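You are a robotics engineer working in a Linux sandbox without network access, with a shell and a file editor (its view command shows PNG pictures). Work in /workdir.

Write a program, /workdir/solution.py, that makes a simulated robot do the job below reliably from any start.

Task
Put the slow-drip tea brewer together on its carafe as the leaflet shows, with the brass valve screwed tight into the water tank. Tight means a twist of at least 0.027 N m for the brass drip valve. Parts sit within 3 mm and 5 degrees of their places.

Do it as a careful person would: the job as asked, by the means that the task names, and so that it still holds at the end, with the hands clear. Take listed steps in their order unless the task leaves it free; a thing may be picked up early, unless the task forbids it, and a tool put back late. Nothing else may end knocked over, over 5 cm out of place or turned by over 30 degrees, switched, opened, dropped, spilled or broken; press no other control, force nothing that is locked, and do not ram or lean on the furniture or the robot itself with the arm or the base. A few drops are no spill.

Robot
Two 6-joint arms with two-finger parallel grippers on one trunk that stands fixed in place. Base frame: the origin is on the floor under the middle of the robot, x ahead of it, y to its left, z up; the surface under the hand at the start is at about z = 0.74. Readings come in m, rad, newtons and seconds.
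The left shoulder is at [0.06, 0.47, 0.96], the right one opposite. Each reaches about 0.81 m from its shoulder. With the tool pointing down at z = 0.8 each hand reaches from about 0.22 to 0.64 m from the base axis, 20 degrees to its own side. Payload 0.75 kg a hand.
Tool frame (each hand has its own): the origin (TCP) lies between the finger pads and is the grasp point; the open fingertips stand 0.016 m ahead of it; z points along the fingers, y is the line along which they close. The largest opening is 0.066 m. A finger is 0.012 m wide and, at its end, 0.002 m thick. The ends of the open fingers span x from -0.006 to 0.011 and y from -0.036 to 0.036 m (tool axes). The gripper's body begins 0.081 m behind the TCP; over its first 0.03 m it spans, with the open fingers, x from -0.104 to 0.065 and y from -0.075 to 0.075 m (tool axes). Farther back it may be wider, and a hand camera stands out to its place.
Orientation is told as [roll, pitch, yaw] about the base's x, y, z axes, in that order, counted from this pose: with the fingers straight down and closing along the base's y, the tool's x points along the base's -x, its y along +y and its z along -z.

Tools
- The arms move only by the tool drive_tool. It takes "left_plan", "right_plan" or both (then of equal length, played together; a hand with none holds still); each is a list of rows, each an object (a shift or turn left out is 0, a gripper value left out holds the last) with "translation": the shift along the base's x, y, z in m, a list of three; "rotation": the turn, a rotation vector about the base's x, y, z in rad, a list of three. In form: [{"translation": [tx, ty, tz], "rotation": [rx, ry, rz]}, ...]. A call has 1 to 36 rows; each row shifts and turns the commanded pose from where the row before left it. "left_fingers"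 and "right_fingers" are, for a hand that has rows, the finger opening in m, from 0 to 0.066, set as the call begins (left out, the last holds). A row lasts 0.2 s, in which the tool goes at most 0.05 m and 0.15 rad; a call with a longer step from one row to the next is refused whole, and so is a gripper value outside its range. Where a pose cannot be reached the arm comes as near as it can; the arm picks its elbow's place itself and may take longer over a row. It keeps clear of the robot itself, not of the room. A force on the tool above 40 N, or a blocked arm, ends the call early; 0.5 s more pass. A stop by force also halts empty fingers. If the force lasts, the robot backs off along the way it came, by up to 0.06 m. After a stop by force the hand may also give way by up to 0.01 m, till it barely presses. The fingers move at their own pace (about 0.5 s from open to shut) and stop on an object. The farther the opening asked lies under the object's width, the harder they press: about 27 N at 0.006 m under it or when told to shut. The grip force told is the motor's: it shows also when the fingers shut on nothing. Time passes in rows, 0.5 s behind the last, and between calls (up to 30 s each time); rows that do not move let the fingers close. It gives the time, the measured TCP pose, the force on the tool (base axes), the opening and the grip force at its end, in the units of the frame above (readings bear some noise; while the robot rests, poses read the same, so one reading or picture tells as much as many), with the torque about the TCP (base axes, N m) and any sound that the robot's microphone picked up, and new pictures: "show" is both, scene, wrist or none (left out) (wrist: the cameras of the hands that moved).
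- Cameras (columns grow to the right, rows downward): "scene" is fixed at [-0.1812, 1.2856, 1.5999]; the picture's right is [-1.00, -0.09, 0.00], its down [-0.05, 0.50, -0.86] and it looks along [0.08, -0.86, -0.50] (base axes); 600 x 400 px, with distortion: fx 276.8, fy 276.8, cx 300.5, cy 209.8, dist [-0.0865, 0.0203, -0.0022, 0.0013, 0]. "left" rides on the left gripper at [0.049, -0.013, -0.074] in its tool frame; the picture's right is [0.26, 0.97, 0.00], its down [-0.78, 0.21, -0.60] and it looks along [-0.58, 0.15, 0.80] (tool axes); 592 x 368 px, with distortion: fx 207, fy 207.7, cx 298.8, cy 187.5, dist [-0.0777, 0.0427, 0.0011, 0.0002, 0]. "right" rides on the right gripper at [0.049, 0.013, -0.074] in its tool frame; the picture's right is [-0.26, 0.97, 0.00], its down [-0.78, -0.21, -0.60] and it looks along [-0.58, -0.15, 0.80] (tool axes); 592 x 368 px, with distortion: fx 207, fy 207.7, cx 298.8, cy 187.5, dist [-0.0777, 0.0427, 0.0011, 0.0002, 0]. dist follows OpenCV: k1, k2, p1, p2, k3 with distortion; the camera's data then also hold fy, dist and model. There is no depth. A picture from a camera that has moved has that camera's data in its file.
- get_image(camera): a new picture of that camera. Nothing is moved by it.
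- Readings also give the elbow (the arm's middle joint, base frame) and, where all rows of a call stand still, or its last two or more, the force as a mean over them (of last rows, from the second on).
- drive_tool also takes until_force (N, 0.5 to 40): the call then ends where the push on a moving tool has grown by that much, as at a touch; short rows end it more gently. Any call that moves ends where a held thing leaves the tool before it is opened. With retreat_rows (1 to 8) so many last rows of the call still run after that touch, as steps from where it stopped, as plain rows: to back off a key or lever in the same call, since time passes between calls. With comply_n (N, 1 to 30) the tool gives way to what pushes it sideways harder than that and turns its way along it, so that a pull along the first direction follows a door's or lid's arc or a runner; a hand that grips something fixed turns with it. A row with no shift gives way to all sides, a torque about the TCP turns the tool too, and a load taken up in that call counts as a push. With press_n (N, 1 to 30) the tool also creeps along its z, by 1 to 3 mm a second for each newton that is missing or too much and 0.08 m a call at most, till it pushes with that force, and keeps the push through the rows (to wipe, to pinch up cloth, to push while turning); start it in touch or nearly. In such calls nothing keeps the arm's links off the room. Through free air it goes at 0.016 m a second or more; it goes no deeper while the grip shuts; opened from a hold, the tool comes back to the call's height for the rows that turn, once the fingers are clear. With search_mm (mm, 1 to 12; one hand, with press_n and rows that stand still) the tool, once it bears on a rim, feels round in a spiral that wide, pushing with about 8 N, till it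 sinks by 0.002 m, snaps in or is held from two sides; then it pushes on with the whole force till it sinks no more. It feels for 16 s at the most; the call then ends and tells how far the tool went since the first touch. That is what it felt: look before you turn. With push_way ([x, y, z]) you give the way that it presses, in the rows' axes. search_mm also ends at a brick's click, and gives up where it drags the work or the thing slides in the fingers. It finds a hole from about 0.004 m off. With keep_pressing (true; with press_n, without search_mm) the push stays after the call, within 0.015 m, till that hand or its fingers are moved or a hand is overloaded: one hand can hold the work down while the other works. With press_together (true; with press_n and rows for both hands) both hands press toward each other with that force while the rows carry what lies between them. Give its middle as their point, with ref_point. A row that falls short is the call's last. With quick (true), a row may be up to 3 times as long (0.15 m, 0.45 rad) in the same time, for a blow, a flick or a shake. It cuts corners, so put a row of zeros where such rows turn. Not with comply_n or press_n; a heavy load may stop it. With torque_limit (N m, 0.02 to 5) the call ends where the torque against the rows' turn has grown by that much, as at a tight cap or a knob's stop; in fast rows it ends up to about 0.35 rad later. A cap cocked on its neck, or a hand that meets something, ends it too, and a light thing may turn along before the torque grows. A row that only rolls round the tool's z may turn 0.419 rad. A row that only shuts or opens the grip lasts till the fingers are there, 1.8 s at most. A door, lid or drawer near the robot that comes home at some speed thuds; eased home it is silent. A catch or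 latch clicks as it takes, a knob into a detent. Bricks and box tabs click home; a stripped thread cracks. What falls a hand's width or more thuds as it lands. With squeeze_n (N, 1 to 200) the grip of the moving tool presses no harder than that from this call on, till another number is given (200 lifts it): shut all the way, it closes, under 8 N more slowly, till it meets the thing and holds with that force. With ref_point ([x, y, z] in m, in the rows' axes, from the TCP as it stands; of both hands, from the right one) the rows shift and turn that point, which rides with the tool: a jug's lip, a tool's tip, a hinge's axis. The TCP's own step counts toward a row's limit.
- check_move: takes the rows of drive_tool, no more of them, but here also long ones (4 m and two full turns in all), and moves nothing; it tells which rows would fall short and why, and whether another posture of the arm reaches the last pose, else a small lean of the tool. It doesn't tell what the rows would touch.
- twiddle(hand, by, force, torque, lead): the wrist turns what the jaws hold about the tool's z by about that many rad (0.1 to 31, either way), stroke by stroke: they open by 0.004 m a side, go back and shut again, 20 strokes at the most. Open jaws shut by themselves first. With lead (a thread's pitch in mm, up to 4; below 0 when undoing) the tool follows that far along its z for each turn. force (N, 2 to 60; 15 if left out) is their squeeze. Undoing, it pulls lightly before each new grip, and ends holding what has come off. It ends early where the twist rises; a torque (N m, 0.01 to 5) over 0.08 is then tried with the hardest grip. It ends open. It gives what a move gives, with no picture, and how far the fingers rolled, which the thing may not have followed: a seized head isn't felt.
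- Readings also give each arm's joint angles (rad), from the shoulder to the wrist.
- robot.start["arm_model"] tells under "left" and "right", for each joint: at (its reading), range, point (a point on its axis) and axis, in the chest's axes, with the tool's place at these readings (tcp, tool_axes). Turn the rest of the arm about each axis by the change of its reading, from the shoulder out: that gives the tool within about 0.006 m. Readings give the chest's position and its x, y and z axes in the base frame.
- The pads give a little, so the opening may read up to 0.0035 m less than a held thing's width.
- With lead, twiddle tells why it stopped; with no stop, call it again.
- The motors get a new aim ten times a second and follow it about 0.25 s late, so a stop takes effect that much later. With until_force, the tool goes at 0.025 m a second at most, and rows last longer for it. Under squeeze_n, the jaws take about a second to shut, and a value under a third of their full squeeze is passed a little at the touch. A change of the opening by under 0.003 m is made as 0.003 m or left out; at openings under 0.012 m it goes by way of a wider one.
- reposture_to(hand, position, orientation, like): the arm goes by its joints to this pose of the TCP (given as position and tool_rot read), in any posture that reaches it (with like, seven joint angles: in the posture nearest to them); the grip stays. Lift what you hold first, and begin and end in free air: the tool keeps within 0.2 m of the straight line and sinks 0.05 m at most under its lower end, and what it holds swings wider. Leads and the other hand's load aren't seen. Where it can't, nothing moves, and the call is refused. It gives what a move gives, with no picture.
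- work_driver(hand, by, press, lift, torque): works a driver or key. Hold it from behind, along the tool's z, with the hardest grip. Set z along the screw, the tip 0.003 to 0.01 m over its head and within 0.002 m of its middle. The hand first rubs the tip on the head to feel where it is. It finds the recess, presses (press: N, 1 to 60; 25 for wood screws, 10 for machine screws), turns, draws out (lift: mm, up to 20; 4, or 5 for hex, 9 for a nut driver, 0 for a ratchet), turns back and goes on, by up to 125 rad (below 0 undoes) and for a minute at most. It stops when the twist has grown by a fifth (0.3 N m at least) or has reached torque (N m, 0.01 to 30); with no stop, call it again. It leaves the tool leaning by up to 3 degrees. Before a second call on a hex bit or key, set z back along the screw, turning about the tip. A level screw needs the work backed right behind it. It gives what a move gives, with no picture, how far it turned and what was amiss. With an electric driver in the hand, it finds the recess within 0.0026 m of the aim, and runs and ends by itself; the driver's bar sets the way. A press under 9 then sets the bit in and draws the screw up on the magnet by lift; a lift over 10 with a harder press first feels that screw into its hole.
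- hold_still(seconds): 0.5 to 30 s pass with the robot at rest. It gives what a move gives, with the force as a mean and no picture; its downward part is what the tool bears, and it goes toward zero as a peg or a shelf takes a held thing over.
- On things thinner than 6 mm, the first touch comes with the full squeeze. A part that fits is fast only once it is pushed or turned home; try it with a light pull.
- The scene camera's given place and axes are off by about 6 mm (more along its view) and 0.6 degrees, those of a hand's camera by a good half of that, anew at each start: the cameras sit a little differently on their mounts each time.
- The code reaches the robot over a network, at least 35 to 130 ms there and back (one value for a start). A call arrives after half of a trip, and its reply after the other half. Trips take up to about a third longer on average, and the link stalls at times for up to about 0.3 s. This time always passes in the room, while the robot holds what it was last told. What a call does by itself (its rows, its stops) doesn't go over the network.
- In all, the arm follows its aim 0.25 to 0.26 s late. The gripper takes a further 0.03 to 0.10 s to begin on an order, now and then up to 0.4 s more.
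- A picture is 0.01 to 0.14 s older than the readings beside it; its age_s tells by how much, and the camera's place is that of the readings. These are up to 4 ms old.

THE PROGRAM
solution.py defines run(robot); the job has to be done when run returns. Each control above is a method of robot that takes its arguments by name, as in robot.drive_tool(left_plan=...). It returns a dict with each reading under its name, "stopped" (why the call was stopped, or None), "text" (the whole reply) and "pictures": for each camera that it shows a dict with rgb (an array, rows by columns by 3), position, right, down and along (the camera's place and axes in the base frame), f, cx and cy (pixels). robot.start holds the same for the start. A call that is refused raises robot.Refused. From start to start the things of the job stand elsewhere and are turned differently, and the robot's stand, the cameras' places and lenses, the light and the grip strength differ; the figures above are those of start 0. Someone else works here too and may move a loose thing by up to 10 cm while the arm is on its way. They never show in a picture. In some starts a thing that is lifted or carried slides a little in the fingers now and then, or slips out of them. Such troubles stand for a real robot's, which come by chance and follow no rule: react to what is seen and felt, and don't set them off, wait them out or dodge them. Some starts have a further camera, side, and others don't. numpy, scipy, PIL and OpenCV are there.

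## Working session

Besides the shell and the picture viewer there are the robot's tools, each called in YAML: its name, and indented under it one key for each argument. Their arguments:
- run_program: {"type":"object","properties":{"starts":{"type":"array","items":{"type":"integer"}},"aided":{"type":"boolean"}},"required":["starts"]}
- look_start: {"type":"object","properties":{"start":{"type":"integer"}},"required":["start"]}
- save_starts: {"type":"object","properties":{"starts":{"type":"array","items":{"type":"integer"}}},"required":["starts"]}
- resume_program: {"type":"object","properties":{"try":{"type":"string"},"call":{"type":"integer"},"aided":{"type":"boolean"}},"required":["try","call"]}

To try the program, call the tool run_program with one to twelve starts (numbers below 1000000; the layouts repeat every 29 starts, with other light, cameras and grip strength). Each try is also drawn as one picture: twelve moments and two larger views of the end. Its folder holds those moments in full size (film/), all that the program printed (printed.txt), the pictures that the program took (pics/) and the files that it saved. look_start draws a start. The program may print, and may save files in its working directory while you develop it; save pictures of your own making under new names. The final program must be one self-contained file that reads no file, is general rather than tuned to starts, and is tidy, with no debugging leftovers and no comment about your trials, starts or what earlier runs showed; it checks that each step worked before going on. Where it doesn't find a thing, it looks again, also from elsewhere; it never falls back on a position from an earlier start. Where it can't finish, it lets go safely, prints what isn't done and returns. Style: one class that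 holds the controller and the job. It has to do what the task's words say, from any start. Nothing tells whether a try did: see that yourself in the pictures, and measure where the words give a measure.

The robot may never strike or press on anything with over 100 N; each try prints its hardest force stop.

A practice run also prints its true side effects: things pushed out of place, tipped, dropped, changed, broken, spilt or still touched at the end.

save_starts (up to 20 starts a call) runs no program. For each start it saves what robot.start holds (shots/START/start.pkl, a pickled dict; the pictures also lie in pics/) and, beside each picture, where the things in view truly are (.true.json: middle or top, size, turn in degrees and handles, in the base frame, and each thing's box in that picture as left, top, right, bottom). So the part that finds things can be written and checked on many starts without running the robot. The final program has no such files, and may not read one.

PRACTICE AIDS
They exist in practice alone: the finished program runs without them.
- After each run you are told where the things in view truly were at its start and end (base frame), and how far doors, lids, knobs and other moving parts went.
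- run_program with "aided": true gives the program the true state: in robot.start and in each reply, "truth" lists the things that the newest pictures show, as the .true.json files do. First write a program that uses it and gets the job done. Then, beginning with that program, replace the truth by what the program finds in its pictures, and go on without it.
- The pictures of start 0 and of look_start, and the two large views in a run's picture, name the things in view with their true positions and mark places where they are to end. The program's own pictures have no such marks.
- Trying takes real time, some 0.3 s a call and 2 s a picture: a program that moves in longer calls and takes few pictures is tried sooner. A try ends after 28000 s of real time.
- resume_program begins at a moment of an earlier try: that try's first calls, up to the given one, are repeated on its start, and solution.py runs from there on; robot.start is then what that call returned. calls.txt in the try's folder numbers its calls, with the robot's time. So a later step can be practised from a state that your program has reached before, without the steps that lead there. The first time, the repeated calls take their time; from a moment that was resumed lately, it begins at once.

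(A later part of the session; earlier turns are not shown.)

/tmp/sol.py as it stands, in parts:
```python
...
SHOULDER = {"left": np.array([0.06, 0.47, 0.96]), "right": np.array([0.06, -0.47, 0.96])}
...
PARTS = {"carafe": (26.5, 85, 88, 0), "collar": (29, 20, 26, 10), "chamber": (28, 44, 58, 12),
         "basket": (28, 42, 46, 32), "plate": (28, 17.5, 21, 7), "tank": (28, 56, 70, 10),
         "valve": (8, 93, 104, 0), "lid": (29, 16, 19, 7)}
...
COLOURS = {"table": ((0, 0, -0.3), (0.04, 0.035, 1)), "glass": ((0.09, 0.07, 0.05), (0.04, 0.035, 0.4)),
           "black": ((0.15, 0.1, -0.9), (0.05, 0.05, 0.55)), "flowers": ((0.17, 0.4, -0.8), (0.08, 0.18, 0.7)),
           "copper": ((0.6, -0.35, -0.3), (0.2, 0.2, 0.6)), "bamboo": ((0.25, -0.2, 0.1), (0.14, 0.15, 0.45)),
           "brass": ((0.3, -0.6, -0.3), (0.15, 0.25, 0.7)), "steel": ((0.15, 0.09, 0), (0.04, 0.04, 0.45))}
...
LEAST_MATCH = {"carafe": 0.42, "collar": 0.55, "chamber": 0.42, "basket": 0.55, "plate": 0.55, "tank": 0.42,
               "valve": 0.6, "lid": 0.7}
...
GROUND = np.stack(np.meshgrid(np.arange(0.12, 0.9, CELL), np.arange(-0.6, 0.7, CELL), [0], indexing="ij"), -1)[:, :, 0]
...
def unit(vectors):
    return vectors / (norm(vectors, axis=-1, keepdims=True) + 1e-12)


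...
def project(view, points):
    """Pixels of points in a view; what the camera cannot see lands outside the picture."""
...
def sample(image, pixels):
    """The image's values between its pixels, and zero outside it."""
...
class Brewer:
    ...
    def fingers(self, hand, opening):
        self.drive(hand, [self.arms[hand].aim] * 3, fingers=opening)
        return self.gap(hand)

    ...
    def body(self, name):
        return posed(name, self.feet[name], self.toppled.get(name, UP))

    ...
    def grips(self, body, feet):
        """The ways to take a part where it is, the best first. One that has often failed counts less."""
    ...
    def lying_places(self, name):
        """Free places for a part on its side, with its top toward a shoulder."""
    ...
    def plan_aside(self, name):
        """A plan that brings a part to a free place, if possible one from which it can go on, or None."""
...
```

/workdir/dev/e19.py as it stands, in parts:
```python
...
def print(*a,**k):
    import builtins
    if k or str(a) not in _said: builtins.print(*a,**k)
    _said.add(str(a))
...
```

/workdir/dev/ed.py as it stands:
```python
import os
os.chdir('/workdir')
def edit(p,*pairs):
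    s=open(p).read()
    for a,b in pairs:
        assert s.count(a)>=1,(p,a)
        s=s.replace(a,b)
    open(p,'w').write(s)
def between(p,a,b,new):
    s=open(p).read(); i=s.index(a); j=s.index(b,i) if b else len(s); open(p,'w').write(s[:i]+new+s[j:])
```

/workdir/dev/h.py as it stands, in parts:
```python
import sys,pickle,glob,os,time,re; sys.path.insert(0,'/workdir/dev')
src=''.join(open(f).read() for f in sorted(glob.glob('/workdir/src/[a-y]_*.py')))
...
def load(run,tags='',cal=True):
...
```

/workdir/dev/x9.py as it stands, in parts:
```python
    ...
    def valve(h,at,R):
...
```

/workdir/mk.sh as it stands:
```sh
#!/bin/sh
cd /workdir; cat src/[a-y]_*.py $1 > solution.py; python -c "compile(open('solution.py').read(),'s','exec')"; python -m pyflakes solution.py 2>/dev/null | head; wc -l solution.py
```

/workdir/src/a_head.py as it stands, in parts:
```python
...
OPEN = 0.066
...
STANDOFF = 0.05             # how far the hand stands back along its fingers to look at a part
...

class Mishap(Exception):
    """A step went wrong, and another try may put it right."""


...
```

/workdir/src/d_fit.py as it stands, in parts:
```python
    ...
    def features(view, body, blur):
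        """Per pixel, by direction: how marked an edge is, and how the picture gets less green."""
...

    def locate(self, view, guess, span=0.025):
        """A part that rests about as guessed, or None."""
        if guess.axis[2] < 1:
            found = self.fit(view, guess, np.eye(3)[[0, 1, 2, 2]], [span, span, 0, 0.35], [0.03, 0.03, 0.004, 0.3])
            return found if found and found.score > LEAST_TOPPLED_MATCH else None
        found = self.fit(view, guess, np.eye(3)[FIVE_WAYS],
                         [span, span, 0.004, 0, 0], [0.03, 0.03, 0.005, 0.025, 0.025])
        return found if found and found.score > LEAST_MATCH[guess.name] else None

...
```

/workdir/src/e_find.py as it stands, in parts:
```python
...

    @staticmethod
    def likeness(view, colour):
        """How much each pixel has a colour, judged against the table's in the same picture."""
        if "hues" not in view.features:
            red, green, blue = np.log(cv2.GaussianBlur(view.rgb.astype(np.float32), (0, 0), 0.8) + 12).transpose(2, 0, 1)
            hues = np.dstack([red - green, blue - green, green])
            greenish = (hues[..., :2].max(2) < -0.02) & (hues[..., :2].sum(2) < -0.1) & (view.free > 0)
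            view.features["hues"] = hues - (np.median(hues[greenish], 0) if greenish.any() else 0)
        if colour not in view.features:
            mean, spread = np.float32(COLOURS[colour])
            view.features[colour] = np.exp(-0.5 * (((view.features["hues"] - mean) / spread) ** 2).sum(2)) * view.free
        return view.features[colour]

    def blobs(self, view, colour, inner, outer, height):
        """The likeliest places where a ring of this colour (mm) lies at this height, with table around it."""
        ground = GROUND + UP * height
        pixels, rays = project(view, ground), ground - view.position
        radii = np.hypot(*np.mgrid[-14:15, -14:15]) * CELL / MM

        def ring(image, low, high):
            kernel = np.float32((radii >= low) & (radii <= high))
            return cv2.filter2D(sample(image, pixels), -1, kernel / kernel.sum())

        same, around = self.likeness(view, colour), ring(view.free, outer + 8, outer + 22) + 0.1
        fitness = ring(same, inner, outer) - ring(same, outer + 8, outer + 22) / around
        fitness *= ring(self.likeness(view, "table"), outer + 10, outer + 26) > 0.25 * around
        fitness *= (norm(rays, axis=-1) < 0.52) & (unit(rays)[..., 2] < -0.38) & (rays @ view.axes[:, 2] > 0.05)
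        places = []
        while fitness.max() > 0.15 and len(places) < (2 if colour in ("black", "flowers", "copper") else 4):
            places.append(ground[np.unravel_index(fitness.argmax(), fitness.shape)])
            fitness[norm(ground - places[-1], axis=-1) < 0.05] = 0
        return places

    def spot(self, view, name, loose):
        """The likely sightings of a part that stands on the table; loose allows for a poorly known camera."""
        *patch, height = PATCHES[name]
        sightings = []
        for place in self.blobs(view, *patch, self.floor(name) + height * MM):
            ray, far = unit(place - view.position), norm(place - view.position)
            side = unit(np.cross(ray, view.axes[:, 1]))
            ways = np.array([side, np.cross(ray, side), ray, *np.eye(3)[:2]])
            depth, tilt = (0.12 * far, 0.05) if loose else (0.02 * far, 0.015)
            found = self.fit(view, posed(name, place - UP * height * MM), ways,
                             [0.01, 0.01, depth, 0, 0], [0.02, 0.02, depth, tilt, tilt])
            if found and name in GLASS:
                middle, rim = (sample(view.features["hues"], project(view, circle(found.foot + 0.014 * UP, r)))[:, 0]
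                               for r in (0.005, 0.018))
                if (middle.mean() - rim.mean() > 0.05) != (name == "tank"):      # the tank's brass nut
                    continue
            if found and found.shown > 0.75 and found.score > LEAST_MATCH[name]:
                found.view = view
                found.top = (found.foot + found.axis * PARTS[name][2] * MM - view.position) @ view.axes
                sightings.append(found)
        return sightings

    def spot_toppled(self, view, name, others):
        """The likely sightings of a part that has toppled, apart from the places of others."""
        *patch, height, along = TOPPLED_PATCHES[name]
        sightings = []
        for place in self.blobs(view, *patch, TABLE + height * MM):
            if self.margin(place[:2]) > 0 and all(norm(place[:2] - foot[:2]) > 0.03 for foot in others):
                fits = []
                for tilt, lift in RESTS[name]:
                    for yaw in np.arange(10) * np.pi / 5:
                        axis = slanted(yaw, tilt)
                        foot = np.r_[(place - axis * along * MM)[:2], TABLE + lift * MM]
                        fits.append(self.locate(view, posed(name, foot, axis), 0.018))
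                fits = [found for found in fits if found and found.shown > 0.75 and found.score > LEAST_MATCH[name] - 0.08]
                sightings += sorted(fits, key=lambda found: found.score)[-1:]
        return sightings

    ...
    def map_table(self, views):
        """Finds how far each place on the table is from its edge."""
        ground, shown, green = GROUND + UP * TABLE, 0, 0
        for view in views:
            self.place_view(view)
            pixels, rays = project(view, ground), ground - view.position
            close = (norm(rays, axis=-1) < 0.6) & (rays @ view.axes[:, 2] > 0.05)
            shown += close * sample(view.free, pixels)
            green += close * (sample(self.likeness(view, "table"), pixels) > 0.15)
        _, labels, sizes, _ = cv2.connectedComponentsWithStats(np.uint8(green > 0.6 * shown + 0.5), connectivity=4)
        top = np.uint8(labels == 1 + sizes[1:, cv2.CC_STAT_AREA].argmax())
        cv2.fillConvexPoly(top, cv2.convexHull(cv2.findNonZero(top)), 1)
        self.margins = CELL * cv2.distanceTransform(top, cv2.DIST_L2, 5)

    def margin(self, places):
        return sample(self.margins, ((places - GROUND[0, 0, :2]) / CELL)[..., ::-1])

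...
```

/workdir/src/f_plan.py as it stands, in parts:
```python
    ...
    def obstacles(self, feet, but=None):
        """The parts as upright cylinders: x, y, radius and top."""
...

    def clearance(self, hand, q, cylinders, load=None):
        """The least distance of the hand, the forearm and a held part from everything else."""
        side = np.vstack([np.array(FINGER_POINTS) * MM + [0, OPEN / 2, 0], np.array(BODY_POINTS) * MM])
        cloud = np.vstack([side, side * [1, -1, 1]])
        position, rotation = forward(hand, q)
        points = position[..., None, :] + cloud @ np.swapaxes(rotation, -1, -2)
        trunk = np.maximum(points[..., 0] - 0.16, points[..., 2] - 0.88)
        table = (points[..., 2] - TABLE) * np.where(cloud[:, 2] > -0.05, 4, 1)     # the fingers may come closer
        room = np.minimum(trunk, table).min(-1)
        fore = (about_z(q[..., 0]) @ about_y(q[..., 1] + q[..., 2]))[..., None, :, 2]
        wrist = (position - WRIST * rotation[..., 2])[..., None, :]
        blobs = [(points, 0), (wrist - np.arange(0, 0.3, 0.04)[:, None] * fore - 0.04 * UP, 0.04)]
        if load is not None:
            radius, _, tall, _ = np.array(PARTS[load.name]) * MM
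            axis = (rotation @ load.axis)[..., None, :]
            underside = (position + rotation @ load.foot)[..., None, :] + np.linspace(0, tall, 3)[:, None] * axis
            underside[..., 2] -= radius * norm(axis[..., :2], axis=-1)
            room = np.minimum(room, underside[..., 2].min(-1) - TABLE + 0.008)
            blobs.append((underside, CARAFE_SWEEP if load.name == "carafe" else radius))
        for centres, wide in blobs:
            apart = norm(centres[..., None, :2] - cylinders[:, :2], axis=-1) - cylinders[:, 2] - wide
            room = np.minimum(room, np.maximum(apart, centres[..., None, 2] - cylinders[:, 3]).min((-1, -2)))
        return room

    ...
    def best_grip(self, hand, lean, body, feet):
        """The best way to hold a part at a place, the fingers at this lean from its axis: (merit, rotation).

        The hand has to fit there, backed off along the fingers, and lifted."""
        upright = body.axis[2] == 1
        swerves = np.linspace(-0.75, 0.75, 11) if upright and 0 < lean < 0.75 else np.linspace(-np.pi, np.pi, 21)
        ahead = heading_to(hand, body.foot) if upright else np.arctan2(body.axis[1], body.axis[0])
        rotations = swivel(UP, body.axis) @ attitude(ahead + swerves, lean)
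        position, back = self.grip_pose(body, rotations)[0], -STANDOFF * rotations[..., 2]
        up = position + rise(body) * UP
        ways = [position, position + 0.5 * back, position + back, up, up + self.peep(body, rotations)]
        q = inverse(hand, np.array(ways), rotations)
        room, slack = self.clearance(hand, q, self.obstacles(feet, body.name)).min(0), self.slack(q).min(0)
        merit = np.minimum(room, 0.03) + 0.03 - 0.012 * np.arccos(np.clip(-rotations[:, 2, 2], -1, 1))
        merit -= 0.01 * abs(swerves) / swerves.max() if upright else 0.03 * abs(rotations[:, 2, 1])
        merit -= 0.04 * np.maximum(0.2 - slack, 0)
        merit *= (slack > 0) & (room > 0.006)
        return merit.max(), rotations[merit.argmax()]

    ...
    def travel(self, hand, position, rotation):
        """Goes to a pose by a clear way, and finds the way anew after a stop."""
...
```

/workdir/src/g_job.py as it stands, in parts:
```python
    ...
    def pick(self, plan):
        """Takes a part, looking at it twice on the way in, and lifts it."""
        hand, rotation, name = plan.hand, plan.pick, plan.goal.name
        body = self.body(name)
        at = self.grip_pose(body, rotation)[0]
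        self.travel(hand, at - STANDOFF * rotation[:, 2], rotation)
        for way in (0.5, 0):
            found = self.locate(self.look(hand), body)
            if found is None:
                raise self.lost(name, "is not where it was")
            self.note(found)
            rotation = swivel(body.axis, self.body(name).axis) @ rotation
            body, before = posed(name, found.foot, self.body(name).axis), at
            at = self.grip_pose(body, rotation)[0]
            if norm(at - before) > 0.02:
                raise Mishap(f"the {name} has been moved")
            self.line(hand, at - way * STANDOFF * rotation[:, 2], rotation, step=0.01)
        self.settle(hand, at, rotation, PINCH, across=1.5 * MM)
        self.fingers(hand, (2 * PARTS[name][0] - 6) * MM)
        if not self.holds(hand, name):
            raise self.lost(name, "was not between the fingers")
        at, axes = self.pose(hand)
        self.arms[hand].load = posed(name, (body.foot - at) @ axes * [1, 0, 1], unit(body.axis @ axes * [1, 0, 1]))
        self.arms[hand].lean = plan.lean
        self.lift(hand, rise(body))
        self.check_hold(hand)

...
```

```bash
cd /workdir && cat > /tmp/p.py <<'EOF'
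import sys; sys.path.insert(0,'/workdir/dev')
from ed import *
edit('src/e_find.py',
(''' and found.score > LEAST_MATCH[name] - 0.08]''',']'),
('''        if "hues" not in view.features:
''','''        if "hues" not in view.features:
'''),
('''            shown += close * sample(view.free, pixels)
''','''            close &= sample(view.rgb[..., 1], pixels) < 250         # burnt-out pixels have no colour
            shown += close * sample(view.free, pixels)
'''),
('''        top = np.uint8(labels == 1 + sizes[1:, cv2.CC_STAT_AREA].argmax())
''','''        areas = sizes[1:, cv2.CC_STAT_AREA]
        top = np.uint8(np.isin(labels, 1 + np.flatnonzero(areas > 0.2 * areas.max())))
'''),
('''        return sightings

    def note(''','''        return sorted(sightings, key=lambda new: -new.score)

    def note('''))
edit('src/d_fit.py',
('''    def locate(self, view, guess, span=0.025):''','''    def brassiness(self, view, valve):
        """How much yellower a valve's stem is than the table beside it, from 0 to 1."""
        stem = valve.foot + np.linspace(0.018, 0.08, 12)[:, None] * valve.axis
        aside = 0.009 * unit(np.cross(valve.axis, stem - view.position))
        left, middle, right = (sample(self.hues(view), project(view, stem + k * aside)) @ [1, -1, 0] for k in (-1, 0, 1))
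        return np.clip((middle - np.maximum(left, right)) / 0.24, 0, 1).mean()

    def locate(self, view, guess, span=0.025):'''),
('''0.004, 0.3])
''','''0.004, 0.3])
            if found and guess.name == "valve":
                found.score += 0.5 * self.brassiness(view, found) - 0.13
'''))
between('src/e_find.py','''    @staticmethod
    def likeness''','''    def blobs(''','''    @staticmethod
    def hues(view):
        """Per pixel: log red / green, log blue / green and log green, less the table's in the same picture."""
        if "hues" not in view.features:
            red, green, blue = np.log(cv2.GaussianBlur(view.rgb.astype(np.float32), (0, 0), 0.8) + 12).transpose(2, 0, 1)
            hues = np.dstack([red - green, blue - green, green])
            greenish = (hues[..., :2].max(2) < 0.01) & (hues[..., :2].sum(2) < -0.12) & (view.free > 0)
            view.features["hues"] = hues - (np.median(hues[greenish], 0) if greenish.any() else 0)
        return view.features["hues"]

    def likeness(self, view, colour):
        """How much each pixel has a colour."""
        if colour not in view.features:
            mean, spread = np.float32(COLOURS[colour])
            view.features[colour] = np.exp(-0.5 * (((self.hues(view) - mean) / spread) ** 2).sum(2)) * view.free
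        return view.features[colour]

''')
edit('src/e_find.py',('sample(view.features["hues"], project','sample(self.hues(view), project'))
EOF
python /tmp/p.py; cd dev; cat > q21.py <<'EOF'
from h import *
left=SHOULDER['left'][:2]
for run in ['043_start28','043_start20','043_start21','043_start26','040_start1','040_start11','040_start16','040_start19']:
    b,V=load(run,'^survey'); b.map_table(V); ij=np.argwhere(b.margins>0); lo,hi=GROUND[tuple(ij.min(0))],GROUND[tuple(ij.max(0))]
    print(run,lo[:2]*1e3,hi[:2]*1e3,[int(1e3*b.margin(left+0.485*np.array([np.cos(a),np.sin(a)]))) for a in np.arange(-1.1,-0.2,0.15)])
b,V=load('043_start21','^survey'); b.map_table(V)
_,W=load('043_start21','^back tank'); b.feet=dict(W[-1].meta['feet']); b.built=list(PARTS)[:6]; b.site=b.feet['tank'][:2]; b.holder=np.array([0.457,0.223,0.751])
b.toppled['valve']=unit(np.array([-0.68,-0.74,0])); b.feet['valve']=np.array([.5022,.353,.7487])
print({k:(x*1e3).round() for k,x in b.feet.items()})
G=b.grips(b.body('valve'),b.feet); print([(g.hand,g.lean,round(g.merit,3)) for g in G]); print(len(b.lying_places('valve')))
print(b.plan_aside('valve'))
EOF
OMP_NUM_THREADS=1 timeout 300 python q21.py
```

```text
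043_start28 [ 245. -600.] [895. 540.] [40, 102, 157, 206, 245, 241, 171]
043_start20 [ 200. -600.] [895. 590.] [85, 147, 202, 251, 290, 291, 221]
043_start21 [ 240. -550.] [895. 640.] [40, 102, 157, 209, 250, 280, 271]
043_start26 [ 245. -600.] [895. 545.] [35, 97, 152, 201, 245, 246, 176]
040_start1 [ 245. -600.] [895. 545.] [35, 97, 152, 201, 240, 246, 176]
040_start11 [ 240. -600.] [895. 590.] [44, 107, 162, 211, 250, 280, 221]
040_start16 [ 350. -600.] [895. 585.] [0, 0, 52, 96, 135, 165, 185]
040_start19 [ 245. -505.] [895. 685.] [40, 102, 157, 201, 240, 270, 290]
{'collar': array([337., 127., 818.]), 'basket': array([338., 128., 858.]), 'plate': array([339., 129., 897.]), 'valve': array([502., 353., 749.]), 'lid': array([302., 318., 740.]), 'carafe': array([337., 128., 740.]), 'chamber': array([338., 128., 832.]), 'tank': array([337., 127., 908.])}
[]
248
None
```

```bash
cd /workdir && cat > /tmp/p.py <<'EOF'
import sys; sys.path.insert(0,'/workdir/dev')
from ed import *
edit('src/a_head.py',('''class Mishap(''','''def opening(body):
    """How wide the fingers are as they come for a part; a fallen valve may lie close to its holder."""
    return 0.032 if body.name == "valve" and body.axis[2] < 1 else OPEN


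class Mishap('''))
edit('src/f_plan.py',('def clearance(self, hand, q, cylinders, load=None):','def clearance(self, hand, q, cylinders, load=None, gap=OPEN):'),
('[0, OPEN / 2, 0], np.array(BODY','[0, gap / 2, 0], np.array(BODY'),
('''        room, slack = self.clearance(hand, q, self.obstacles(feet, body.name)).min(0), self.slack(q).min(0)
''','''        room = self.clearance(hand, q, self.obstacles(feet, body.name), gap=opening(body)).min(0)
        slack = self.slack(q).min(0)
'''))
edit('src/g_job.py',('''        self.travel(hand, at - STANDOFF * rotation[:, 2], rotation)
        for way in''','''        self.travel(hand, at - STANDOFF * rotation[:, 2], rotation)
        if opening(body) < OPEN:
            self.fingers(hand, opening(body))
        for way in'''))
EOF
python /tmp/p.py; cd dev; sed -i '3,5d' q21.py; cat >> q21.py <<'EOF'
b,V=load('040_start16','^survey'); b.map_table(V); m=np.uint8(np.clip(b.margins*1500,0,255))[::-1,::-1]
im=np.hstack([cv2.resize(m,(306,184))[...,None].repeat(3,2)]+[cv2.resize(V[i].rgb[::-1,::-1,::-1],(296,184)) for i in (3,13)]); cv2.imwrite('/workdir/pics/m.png',im)
print({k:(x*1e3).round() for v in V for k,x in v.truth.items()})
EOF
OMP_NUM_THREADS=1 timeout 300 python q21.py | cut -c1-600
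```

```text
{'collar': array([337., 127., 818.]), 'basket': array([338., 128., 858.]), 'plate': array([339., 129., 897.]), 'valve': array([502., 353., 749.]), 'lid': array([302., 318., 740.]), 'carafe': array([337., 128., 740.]), 'chamber': array([338., 128., 832.]), 'tank': array([337., 127., 908.])}
[('left', np.float64(-2.0), np.float64(0.031)), ('left', np.float64(-2.1), np.float64(0.031)), ('left', np.float64(2.2), np.float64(0.029))]
248
namespace(hand='left', lean=np.float64(-2.0), merit=np.float64(0.02689154195491025), pick=array([[-0.6, -0.7, -0.3],
       [-0.7,  0.7, -0.3],
       [ 0.4,  0. , -0.9]]), put=array([[-0.8,  0.5, -0.4],
       [ 0.4,  0.9,  0.2],
       [ 0.4,  0. , -0.9]]), goal=namespace(name='valve', foot=array([0.4, 0.3, 0.7]), axis=array([-0.9,  0.5,  0. ])))
{'carafe': array([680., 192., 740.]), 'collar': array([428., 120., 740.]), 'chamber': array([ 417., -141.,  740.]), 'basket': array([ 625., -101.,  740.]), 'plate': array([ 506., -273.,  740.]), 'tank': array([ 697., -192.,  740.]), 'lid': array([566., 318., 740.]), 'valve': array([514., 178., 751.]), 'holder': array([514., 178., 740.])}
```

View /workdir/pics/m.png

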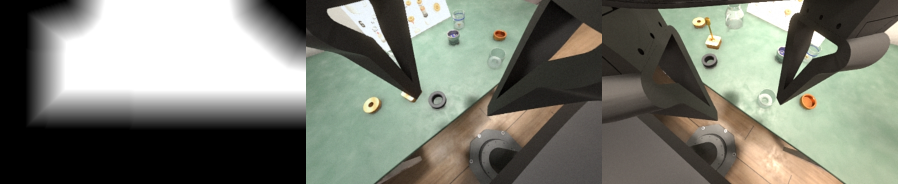

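```bash
cd /workdir && ./mk.sh dev/e19.py; df -h /workdir | tail -1
```

```text
1583 solution.py
/dev/vda        252G  9.7G   72G  12% /
```

run_program:
  starts: [28,100,114,120,142,157,150,143,110,127]
  aided: true

```text
start 28: the program ran to its end; ended at 588 s after 387 calls; force stops 0; side effects: none; picture: runs/047_start28/film.png
truly, at the start (base frame, m): glass carafe middle [0.585, -0.141, 0.784], turned 61.0 degrees; black collar middle [0.421, -0.009, 0.753], turned 159.0 degrees; short glass chamber middle [0.315, -0.136, 0.769], turned 115.0 degrees; steel flower basket middle [0.569, 0.322, 0.763], turned 44.0 degrees; copper shower plate middle [0.417, -0.118, 0.75], turned 94.0 degrees; blue-striped water tank middle [0.478, -0.267, 0.775], turned 92.0 degrees; bamboo lid middle [0.565, 0.114, 0.749], turned 0.0 degrees; brass drip valve middle [0.468, 0.282, 0.803], turned -126.0 degrees; bamboo valve holder middle [0.468, 0.282, 0.751], turned -126.0 degrees
truly, at the end (base frame, m): glass carafe middle [0.317, 0.132, 0.784], turned 96.0 degrees; black collar middle [0.32, 0.117, 0.831], turned 153.0 degrees; short glass chamber middle [0.32, 0.116, 0.861], turned 127.0 degrees; steel flower basket middle [0.322, 0.115, 0.881], turned -8.0 degrees; copper shower plate middle [0.321, 0.115, 0.907], turned 70.0 degrees; blue-striped water tank middle [0.321, 0.116, 0.943], turned 152.0 degrees; bamboo lid middle [0.32, 0.116, 0.98], turned -19.0 degrees; brass drip valve middle [0.321, 0.116, 0.963], turned -170.0 degrees
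The brewer is put together and its valve is tight.
aims 8 off [1. 1.] [1. 0.] [ 3. -1.] [ 2. -1.] [2. 0.] [2. 0.] [1. 0.]

start 100: the program ran to its end; ended at 526 s after 334 calls; force stops 0; side effects: none; picture: runs/047_start100/film.png
truly, at the start (base frame, m): glass carafe middle [0.329, 0.177, 0.784], turned 0.0 degrees; black collar middle [0.612, 0.243, 0.753], turned 21.0 degrees; short glass chamber middle [0.618, 0.104, 0.769], turned -87.0 degrees; steel flower basket middle [0.296, 0.375, 0.763], turned 79.0 degrees; copper shower plate middle [0.338, -0.234, 0.75], turned -143.0 degrees; blue-striped water tank middle [0.501, 0.106, 0.775], turned -127.0 degrees; bamboo lid middle [0.579, 0.431, 0.749], turned 155.0 degrees; brass drip valve middle [0.379, 0.391, 0.803], turned -104.0 degrees; bamboo valve holder middle [0.379, 0.391, 0.751], turned -104.0 degrees
truly, at the end (base frame, m): glass carafe middle [0.29, 0.085, 0.784], turned -11.0 degrees; black collar middle [0.274, 0.089, 0.831], turned -17.0 degrees; short glass chamber middle [0.274, 0.088, 0.861], turned -115.0 degrees; steel flower basket middle [0.274, 0.088, 0.881], turned 41.0 degrees; copper shower plate middle [0.274, 0.087, 0.907], turned -71.0 degrees; blue-striped water tank middle [0.273, 0.088, 0.943], turned -139.0 degrees; bamboo lid middle [0.272, 0.088, 0.98], turned 106.0 degrees; brass drip valve middle [0.273, 0.088, 0.963], turned -141.0 degrees; bamboo valve holder middle [0.378, 0.39, 0.751], turned -104.0 degrees
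the lid is not where it was; trying again
The brewer is put together and its valve is tight.
aims 8 off [0. 1.] [ 0. -0.] [ 0. -0.] [ 0. -1.] [-1. -0.] [-1. -0.] [-2. -0.]

start 114: the program ran to its end; ended at 547 s after 350 calls; force stops 0; side effects: none; picture: runs/047_start114/film.png
truly, at the start (base frame, m): glass carafe middle [0.596, -0.085, 0.784], turned 98.0 degrees; black collar middle [0.407, 0.216, 0.753], turned 92.0 degrees; short glass chamber middle [0.352, 0.118, 0.769], turned -18.0 degrees; steel flower basket middle [0.705, 0.26, 0.763], turned -55.0 degrees; copper shower plate middle [0.527, 0.139, 0.75], turned 41.0 degrees; blue-striped water tank middle [0.423, -0.281, 0.775], turned 42.0 degrees; bamboo lid middle [0.527, 0.253, 0.749], turned -73.0 degrees; brass drip valve middle [0.512, 0.4, 0.803], turned -81.0 degrees; bamboo valve holder middle [0.512, 0.4, 0.751], turned -81.0 degrees
truly, at the end (base frame, m): glass carafe middle [0.349, 0.106, 0.784], turned 126.0 degrees; black collar middle [0.359, 0.092, 0.831], turned -31.0 degrees; short glass chamber middle [0.359, 0.093, 0.861], turned -20.0 degrees; steel flower basket middle [0.359, 0.094, 0.881], turned -88.0 degrees; copper shower plate middle [0.36, 0.093, 0.907], turned -28.0 degrees; blue-striped water tank middle [0.36, 0.094, 0.943], turned 114.0 degrees; bamboo lid middle [0.359, 0.094, 0.98], turned -101.0 degrees; brass drip valve middle [0.36, 0.094, 0.963], turned -128.0 degrees; bamboo valve holder middle [0.51, 0.4, 0.751], turned -81.0 degrees
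The brewer is put together and its valve is tight.
aims 9 off [ 0. -1.] [0. 0.] [0. 1.] [1. 0.] [1. 1.] [1. 1.] [0. 1.]

start 120: the program ran to its end; ended at 559 s after 372 calls; force stops 0; side effects: none; picture: runs/047_start120/film.png
truly, at the start (base frame, m): glass carafe middle [0.425, 0.039, 0.784], turned -88.0 degrees; black collar middle [0.43, 0.211, 0.753], turned 9.0 degrees; short glass chamber middle [0.457, -0.274, 0.769], turned -82.0 degrees; steel flower basket middle [0.552, 0.11, 0.763], turned -57.0 degrees; copper shower plate middle [0.583, -0.129, 0.75], turned 13.0 degrees; blue-striped water tank middle [0.285, 0.15, 0.775], turned -129.0 degrees; bamboo lid middle [0.32, 0.291, 0.749], turned 166.0 degrees; brass drip valve middle [0.467, 0.297, 0.803], turned -94.0 degrees; bamboo valve holder middle [0.467, 0.297, 0.751], turned -94.0 degrees
truly, at the end (base frame, m): glass carafe middle [0.277, 0.023, 0.784], turned -103.0 degrees; black collar middle [0.28, 0.038, 0.831], turned 17.0 degrees; short glass chamber middle [0.28, 0.038, 0.861], turned -41.0 degrees; steel flower basket middle [0.279, 0.038, 0.881], turned -88.0 degrees; copper shower plate middle [0.28, 0.039, 0.907], turned 40.0 degrees; blue-striped water tank middle [0.279, 0.038, 0.943], turned -143.0 degrees; bamboo lid middle [0.279, 0.038, 0.98], turned 138.0 degrees; brass drip valve middle [0.279, 0.038, 0.963], turned -141.0 degrees; bamboo valve holder middle [0.468, 0.297, 0.751], turned -94.0 degrees
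The brewer is put together and its valve is tight.
aims 9 off [-1. -1.] [-1. -1.] [-2. -1.] [-1. -0.] [-2. -1.] [-2. -1.] [-2. -1.]

start 142: the program ran to its end; ended at 537 s after 350 calls; force stops 0; side effects: none; picture: runs/047_start142/film.png
truly, at the start (base frame, m): glass carafe middle [0.454, -0.026, 0.784], turned 35.0 degrees; black collar middle [0.542, 0.176, 0.753], turned 161.0 degrees; short glass chamber middle [0.325, -0.332, 0.769], turned -94.0 degrees; steel flower basket middle [0.454, -0.144, 0.763], turned -7.0 degrees; copper shower plate middle [0.607, -0.192, 0.75], turned 67.0 degrees; blue-striped water tank middle [0.356, -0.178, 0.775], turned 45.0 degrees; bamboo lid middle [0.631, 0.312, 0.749], turned 22.0 degrees; brass drip valve middle [0.337, 0.222, 0.803], turned -93.0 degrees; bamboo valve holder middle [0.337, 0.222, 0.751], turned -93.0 degrees
truly, at the end (base frame, m): glass carafe middle [0.333, 0.071, 0.784], turned 50.0 degrees; black collar middle [0.322, 0.058, 0.831], turned 128.0 degrees; short glass chamber middle [0.322, 0.057, 0.861], turned -15.0 degrees; steel flower basket middle [0.322, 0.057, 0.881], turned 12.0 degrees; copper shower plate middle [0.322, 0.057, 0.907], turned 102.0 degrees; blue-striped water tank middle [0.323, 0.057, 0.943], turned 48.0 degrees; bamboo lid middle [0.324, 0.057, 0.98], turned -20.0 degrees; brass drip valve middle [0.323, 0.057, 0.963], turned -119.0 degrees; pink-capped rose tube middle [0.184, 0.831, 0.798], turned 20.0 degrees; blue-capped pea flower tube middle [0.128, 0.831, 0.798], turned -25.0 degrees
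  call 217 drive_tool ['in row 5 (left hand): the held thing left the tool; ']
the valve has slipped out of the fingers; trying again
The brewer is put together and its valve is tight.
aims 8 off [-0. -0.] [-0. -1.] [-0. -1.] [-0. -1.] [ 1. -1.] [ 1. -1.] [ 2. -1.]

start 157: the program ran to its end; ended at 579 s after 368 calls; force stops 0; side effects: none; picture: runs/047_start157/film.png
truly, at the start (base frame, m): glass carafe middle [0.455, 0.165, 0.784], turned -73.0 degrees; black collar middle [0.335, 0.16, 0.753], turned -21.0 degrees; short glass chamber middle [0.474, -0.332, 0.769], turned 111.0 degrees; steel flower basket middle [0.613, 0.101, 0.763], turned -140.0 degrees; copper shower plate middle [0.524, -0.116, 0.75], turned -176.0 degrees; blue-striped water tank middle [0.352, -0.204, 0.775], turned 82.0 degrees; bamboo lid middle [0.342, -0.039, 0.749], turned -36.0 degrees; brass drip valve middle [0.573, 0.224, 0.803], turned -128.0 degrees
truly, at the end (base frame, m): glass carafe middle [0.356, 0.07, 0.784], turned -94.0 degrees; black collar middle [0.357, 0.085, 0.831], turned -43.0 degrees; short glass chamber middle [0.357, 0.086, 0.861], turned -173.0 degrees; steel flower basket middle [0.356, 0.086, 0.881], turned -159.0 degrees; copper shower plate middle [0.356, 0.086, 0.907], turned -159.0 degrees; blue-striped water tank middle [0.356, 0.085, 0.943], turned 5.0 degrees; bamboo lid middle [0.356, 0.085, 0.98], turned 62.0 degrees; brass drip valve middle [0.356, 0.085, 0.963], turned 67.0 degrees
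the carafe is not where it was; trying again
The brewer is put together and its valve is tight.
aims 9 off [-0. -1.] [-0. -0.] [-1. -0.] [-1. -0.] [-1. -1.] [-1. -1.] [-1. -1.]

start 150: the program ran to its end; ended at 496 s after 335 calls; force stops 0; side effects: none; picture: runs/047_start150/film.png
truly, at the start (base frame, m): glass carafe middle [0.313, 0.006, 0.784], turned 69.0 degrees; black collar middle [0.415, 0.243, 0.753], turned 7.0 degrees; short glass chamber middle [0.487, 0.039, 0.769], turned 169.0 degrees; steel flower basket middle [0.593, 0.313, 0.763], turned -119.0 degrees; copper shower plate middle [0.442, -0.181, 0.75], turned -1.0 degrees; blue-striped water tank middle [0.581, -0.107, 0.775], turned 93.0 degrees; bamboo lid middle [0.418, 0.143, 0.749], turned 160.0 degrees; brass drip valve middle [0.289, 0.313, 0.803], turned -53.0 degrees; bamboo valve holder middle [0.289, 0.313, 0.751], turned -53.0 degrees
truly, at the end (base frame, m): glass carafe middle [0.282, 0.103, 0.784], turned 71.0 degrees; black collar middle [0.276, 0.088, 0.831], turned -3.0 degrees; short glass chamber middle [0.276, 0.087, 0.861], turned 153.0 degrees; steel flower basket middle [0.277, 0.087, 0.881], turned -165.0 degrees; copper shower plate middle [0.278, 0.087, 0.907], turned 31.0 degrees; blue-striped water tank middle [0.277, 0.087, 0.943], turned 115.0 degrees; bamboo lid middle [0.278, 0.087, 0.98], turned 106.0 degrees; brass drip valve middle [0.277, 0.087, 0.963], turned -90.0 degrees; bamboo valve holder middle [0.289, 0.313, 0.751], turned -53.0 degrees
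the plate is not where it was; trying again
The brewer is put together and its valve is tight.
aims 8 off [-1.  1.] [-1. -0.] [ 0. -0.] [ 1. -0.] [ 0. -0.] [ 0. -0.] [ 1. -0.]

start 143: the program ran to its end; ended at 848 s after 501 calls; force stops 0; side effects: none; picture: runs/047_start143/film.png
truly, at the start (base frame, m): glass carafe middle [0.596, -0.085, 0.784], turned 98.0 degrees; black collar middle [0.407, 0.216, 0.753], turned 92.0 degrees; short glass chamber middle [0.352, 0.118, 0.769], turned -18.0 degrees; steel flower basket middle [0.705, 0.26, 0.763], turned -55.0 degrees; copper shower plate middle [0.527, 0.139, 0.75], turned 41.0 degrees; blue-striped water tank middle [0.423, -0.281, 0.775], turned 42.0 degrees; bamboo lid middle [0.527, 0.253, 0.749], turned -73.0 degrees; brass drip valve middle [0.512, 0.4, 0.803], turned -81.0 degrees; bamboo valve holder middle [0.512, 0.4, 0.751], turned -81.0 degrees
truly, at the end (base frame, m): glass carafe middle [0.351, 0.106, 0.784], turned 125.0 degrees; black collar middle [0.361, 0.092, 0.831], turned -27.0 degrees; short glass chamber middle [0.36, 0.092, 0.861], turned 0.0 degrees; steel flower basket middle [0.361, 0.092, 0.881], turned -94.0 degrees; copper shower plate middle [0.361, 0.093, 0.907], turned -33.0 degrees; blue-striped water tank middle [0.361, 0.093, 0.943], turned 107.0 degrees; bamboo lid middle [0.362, 0.094, 0.98], turned -103.0 degrees; brass drip valve middle [0.361, 0.093, 0.963], turned -136.0 degrees; bamboo valve holder middle [0.511, 0.4, 0.751], turned -81.0 degrees
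the chamber is not where it was; trying again
  call 161 drive_tool ['in row 5 (right hand): the held thing left the tool;']
the chamber has slipped out of the fingers; trying again
  call 463 drive_tool ['in row 4 (left hand): the held thing left the tool; ']
the lid has slipped out of the fingers; trying again
The brewer is put together and its valve is tight.
aims 12 off [ 1. -0.] [-0. -0.] [ 1. -0.] [1. 1.] [1. 1.] [1. 1.] [2. 2.]

start 110: the program ran to its end; ended at 501 s after 339 calls; force stops 0; side effects: none; picture: runs/047_start110/film.png
truly, at the start (base frame, m): glass carafe middle [0.466, 0.179, 0.784], turned -61.0 degrees; black collar middle [0.367, 0.469, 0.753], turned -71.0 degrees; short glass chamber middle [0.303, 0.014, 0.769], turned 20.0 degrees; steel flower basket middle [0.394, 0.361, 0.763], turned 150.0 degrees; copper shower plate middle [0.5, -0.041, 0.75], turned -107.0 degrees; blue-striped water tank middle [0.594, 0.041, 0.775], turned 74.0 degrees; bamboo lid middle [0.577, 0.343, 0.749], turned -83.0 degrees; brass drip valve middle [0.348, 0.256, 0.803], turned -103.0 degrees; bamboo valve holder middle [0.348, 0.256, 0.751], turned -103.0 degrees
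truly, at the end (base frame, m): glass carafe middle [0.466, 0.179, 0.784], turned -61.0 degrees; black collar middle [0.458, 0.194, 0.831], turned -70.0 degrees; short glass chamber middle [0.457, 0.193, 0.861], turned 47.0 degrees; steel flower basket middle [0.458, 0.194, 0.881], turned 134.0 degrees; copper shower plate middle [0.459, 0.194, 0.907], turned -93.0 degrees; blue-striped water tank middle [0.459, 0.194, 0.943], turned 63.0 degrees; bamboo lid middle [0.458, 0.193, 0.98], turned -91.0 degrees; brass drip valve middle [0.459, 0.194, 0.963], turned -91.0 degrees; bamboo valve holder middle [0.348, 0.256, 0.751], turned -103.0 degrees
The brewer is put together and its valve is tight.
aims 7 off [-0.  1.] [-1. -0.] [-0.  1.] [1. 1.] [1. 1.] [1. 1.] [-0. -0.]

start 127: the program ran to its end; ended at 541 s after 347 calls; force stops 0; side effects: none; picture: runs/047_start127/film.png
truly, at the start (base frame, m): glass carafe middle [0.563, 0.041, 0.784], turned -33.0 degrees; black collar middle [0.548, 0.19, 0.753], turned 8.0 degrees; short glass chamber middle [0.453, -0.156, 0.769], turned -109.0 degrees; steel flower basket middle [0.429, 0.13, 0.763], turned 84.0 degrees; copper shower plate middle [0.457, -0.27, 0.75], turned -158.0 degrees; blue-striped water tank middle [0.566, -0.238, 0.775], turned 28.0 degrees; bamboo lid middle [0.401, -0.033, 0.749], turned 145.0 degrees; brass drip valve middle [0.526, 0.327, 0.803], turned -82.0 degrees
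truly, at the end (base frame, m): glass carafe middle [0.319, 0.035, 0.784], turned -52.0 degrees; black collar middle [0.309, 0.047, 0.831], turned -23.0 degrees; short glass chamber middle [0.309, 0.046, 0.861], turned -84.0 degrees; steel flower basket middle [0.308, 0.047, 0.881], turned 12.0 degrees; copper shower plate middle [0.308, 0.048, 0.907], turned -123.0 degrees; blue-striped water tank middle [0.308, 0.047, 0.943], turned 50.0 degrees; bamboo lid middle [0.309, 0.048, 0.98], turned 106.0 degrees; brass drip valve middle [0.308, 0.047, 0.963], turned -144.0 degrees
The brewer is put together and its valve is tight.
aims 9 off [ 0. -1.] [ 0. -2.] [-1. -1.] [-1. -0.] [-1. -1.] [-1. -1.] [ 0. -0.]
```

```bash
cd /workdir; for s in 28 143 120; do echo == $s; grep "OFF\|TRUE" runs/047_start$s/say.txt | sed 's/  */ /g' | cut -c1-150; done; grep -c . runs/047_start143/say.txt; grep PLAN runs/047_start143/say.txt | cut -c1-40 | tr '\n' ';'; grep -c " search " runs/047_start143/say.txt
```

```text
== 28
 OFF collar est [0.5 0.4] [1.3 0.4]
 OFF chamber est [ 0.9 -0.9] [1.3 0.4] [1.3 0.4]
 OFF basket est [-0.6 2.1] [1.3 1.4] [1.3 1.4] [0.3 2.4]
 OFF plate est [0.5 1.5] [1.3 1.4] [1.3 1.4] [0.3 2.4] [0.3 2.4]
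 OFF tank est [1.3 0.5] [1.3 1.4] [1.3 1.4] [0.3 2.4] [0.3 2.4] [1.3 1.4]
 OFF valve est [1.3 0.5] [1.3 1.4] [1.3 1.4] [0.3 2.4] [0.3 2.4] [-0.7 2.4] [-0.7 2.4]
 TRUE est [-1.8 4. ] [1.3 1.4] [0.3 1.4] [0.3 3.4] [0.3 4.4] [0.3 4.4] [0.3 4.4]
 TRUE est [-1.8 0.1] [1.3 1.4] [0.3 1.4] [ 1.3 -0.6] [ 0.3 -0.6] [ 0.3 -0.6] [ 0.3 -0.6]
 TRUE est [-1.1 -0.8] [1.3 1.4] [0.3 1.4] [ 1.3 -0.6] [ 1.3 -0.6] [ 1.3 -0.6] [ 1.3 -0.6]
 TRUE est [ 0.5 -1.2] [1.3 1.4] [1.3 0.4] [ 3.3 -0.6] [ 2.3 -0.6] [ 3.3 -1.6] [ 3.3 -1.6]
 OFF lid est [-0.4 0.3] [1.3 1.4] [1.3 0.4] [ 3.3 -0.6] [ 2.3 -0.6] [2.3 0.4] [2.3 0.4] [1.3 0.4]
== 143
 OFF collar est [-1.1 1.6] [0.5 0.5]
 OFF chamber est [-0.9 -0.1] [-0.5 -0.5] [ 0.5 -1.5]
 OFF basket est [ 0.4 -1.6] [ 0.5 -0.5] [ 0.5 -1.5] [ 1.5 -2.5]
 OFF plate est [ 0.1 -1.2] [ 0.5 -0.5] [ 0.5 -1.5] [ 1.5 -2.5] [ 0.5 -1.5]
 OFF tank est [-2.5 1.9] [ 0.5 -0.5] [ 0.5 -1.5] [-0.5 -0.5] [-0.5 -0.5] [-0.5 0.5]
 OFF valve est [-2.5 1.9] [ 0.5 -0.5] [ 0.5 -1.5] [-0.5 -0.5] [-0.5 -0.5] [-1.5 -0.5] [-1.5 -0.5]
 TRUE est [-1. 1.3] [ 0.5 -0.5] [-0.5 -0.5] [-0.5 1.5] [-1.5 1.5] [-0.5 1.5] [-0.5 1.5]
 TRUE est [-0. 0.2] [ 0.5 -0.5] [-0.5 -0.5] [ 0.5 -0.5] [0.5 0.5] [0.5 0.5] [0.5 0.5]
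 OFF lid est [-0.2 1.4] [ 0.5 -0.5] [-0.5 -0.5] [ 0.5 -0.5] [0.5 0.5] [0.5 0.5] [0.5 0.5] [1.5 1.5]
== 120
 OFF collar est [-0.4 0.1] [-0.7 -0.1]
 OFF chamber est [-0.8 -0.7] [-0.7 -1.1] [-0.7 -1.1]
 OFF basket est [-0.2 0.4] [-0.7 -1.1] [-0.7 -1.1] [-0.7 -0.1]
 OFF plate est [0.4 1. ] [-0.7 -1.1] [-0.7 -1.1] [-0.7 -0.1] [ 0.3 -0.1]
 OFF tank est [1. 1.3] [-0.7 -1.1] [-0.7 -1.1] [-0.7 -0.1] [0.3 0.9] [0.3 0.9]
 OFF valve est [1. 1.3] [-0.7 -1.1] [-0.7 -1.1] [-0.7 -0.1] [0.3 0.9] [-0.7 0.9] [-0.7 0.9]
 TRUE est [ 2.8 -0.6] [-0.7 -1.1] [-0.7 -2.1] [ 0.3 -1.1] [ 1.3 -1.1] [ 2.3 -1.1] [ 2.3 -1.1]
 TRUE est [-0.4 -0.8] [-0.7 -1.1] [-0.7 -1.1] [-1.7 -1.1] [-0.7 -0.1] [-1.7 -1.1] [-1.7 -1.1]
 OFF lid est [-1.9 -0.1] [-0.7 -1.1] [-0.7 -1.1] [-1.7 -1.1] [-0.7 -0.1] [-1.7 -1.1] [-1.7 -1.1] [-1.7 -1.1]
192
PLAN chamber right 0.42 0.049 from [353.;PLAN chamber right 0.3 0.055 from [401.9;PLAN carafe right 0.42 0.054 from [ 599.;PLAN collar left 0 0.039 from [408.1 213;PLAN chamber right 0.42 0.049 from [ 402;PLAN chamber right -1.8 0.031 from [399.;PLAN chamber right -1.2 0.053 from [416.;PLAN chamber right 1.0 0.039 from [495.3;PLAN chamber right 0.54 0.047 from [477.;PLAN basket left 0.54 0.029 from [707.2 ;PLAN plate left 0 0.037 from [527.3 135.;PLAN tank right 0.54 0.042 from [ 421.9 ;PLAN valve left 0 0.051 from [514.4 396.;PLAN lid left 0.15 0.035 from [528.6 249;PLAN lid left 0.15 0.035 from [525.3 268;6
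```

```bash
cd /workdir && cp -r src src_047 && ./mk.sh && awk 'length>120{print FILENAME":"FNR": "length}' src/*.py | tr '\n' ' '; python - <<'EOF'
import re,collections
s=open('/workdir/solution.py').read()
c=collections.Counter(re.findall(r'[A-Za-z_]\w*',s))
names=set(re.findall(r'def (\w+)',s))|set(re.findall(r'\b([A-Z][A-Z_]{2,})\b',s))|set(re.findall(r'\.(\w+)(?=,| =)',s))
print([n for n in names if c[n]<2])
EOF
awk 'length>120{print FILENAME":"FNR":"$0}' src/*.py
```

```text
1516 solution.py
src/d_fit.py:120: 121 src/d_fit.py:144: 122 src/d_fit.py:152: 125 src/d_fit.py:153: 141 src/d_fit.py:162: 121 src/e_find.py:8: 121 src/e_find.py:225: 122 src/f_plan.py:222: 123 src/f_plan.py:229: 137 ['01', '25', '54', '46', '24', '004', '95', '14', '016', '07', '97', '035', '002', '006', '06', '35', '05', '2', '15', '485', '0004', '5', '75', '018', '0005', '036', '012', '03', '09', '__init__', '015', '04', '52', '08', '014', '66', '005', '99', 'INTER_LINEAR', '55', 'CC_STAT_AREA', '18', '6', '7', '33', '008', '17', '28', '47', '57', '003', '048', '0595', '1', '32', '41', '02', '51', '4', '001', '12', '8', '025', '595', '84', '64', '42', '58', '38', '3', '0', '9', '48', '16']
src/d_fit.py:120:            steps = [points + 1e-5 * way for way in ways[:3]] + [points + 1e-5 * np.cross(way, arms) for way in ways[3:]]
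src/d_fit.py:144:                    pull = np.maximum(profile, 0) ** 2 * np.exp(-0.5 * ((offsets - (slope @ step)[:, None]) / width) ** 2)
src/d_fit.py:152:            match, free = (sample(self.features(view, body, 0.7), pixels) * weights).sum(), sample(view.free, pixels) @ sizes
src/d_fit.py:153:            found.score, found.seen, found.shown, found.spread = match / (free + 10), free, free / (sizes.sum() + 1), np.linalg.inv(firmness)
src/d_fit.py:162:        left, middle, right = (sample(self.hues(view), project(view, stem + k * aside)) @ [1, -1, 0] for k in (-1, 0, 1))
src/e_find.py:8:            red, green, blue = np.log(cv2.GaussianBlur(view.rgb.astype(np.float32), (0, 0), 0.8) + 12).transpose(2, 0, 1)
src/e_find.py:225:        chance = np.exp(-norm(places - self.feet[name][:2], axis=1) / 0.05) if name in self.feet else 0 * places[:, 0] + 1
src/f_plan.py:222:        for goals in [self.standing_places(name)] * (name != "valve") + [self.lying_places(name)] * (name in self.toppled):
src/f_plan.py:229:                        onward = self.plan_carry(self.grips(goal, self.feet), posed(name, goal.foot * [1, 1, 0] + TABLE * UP), self.feet)
```

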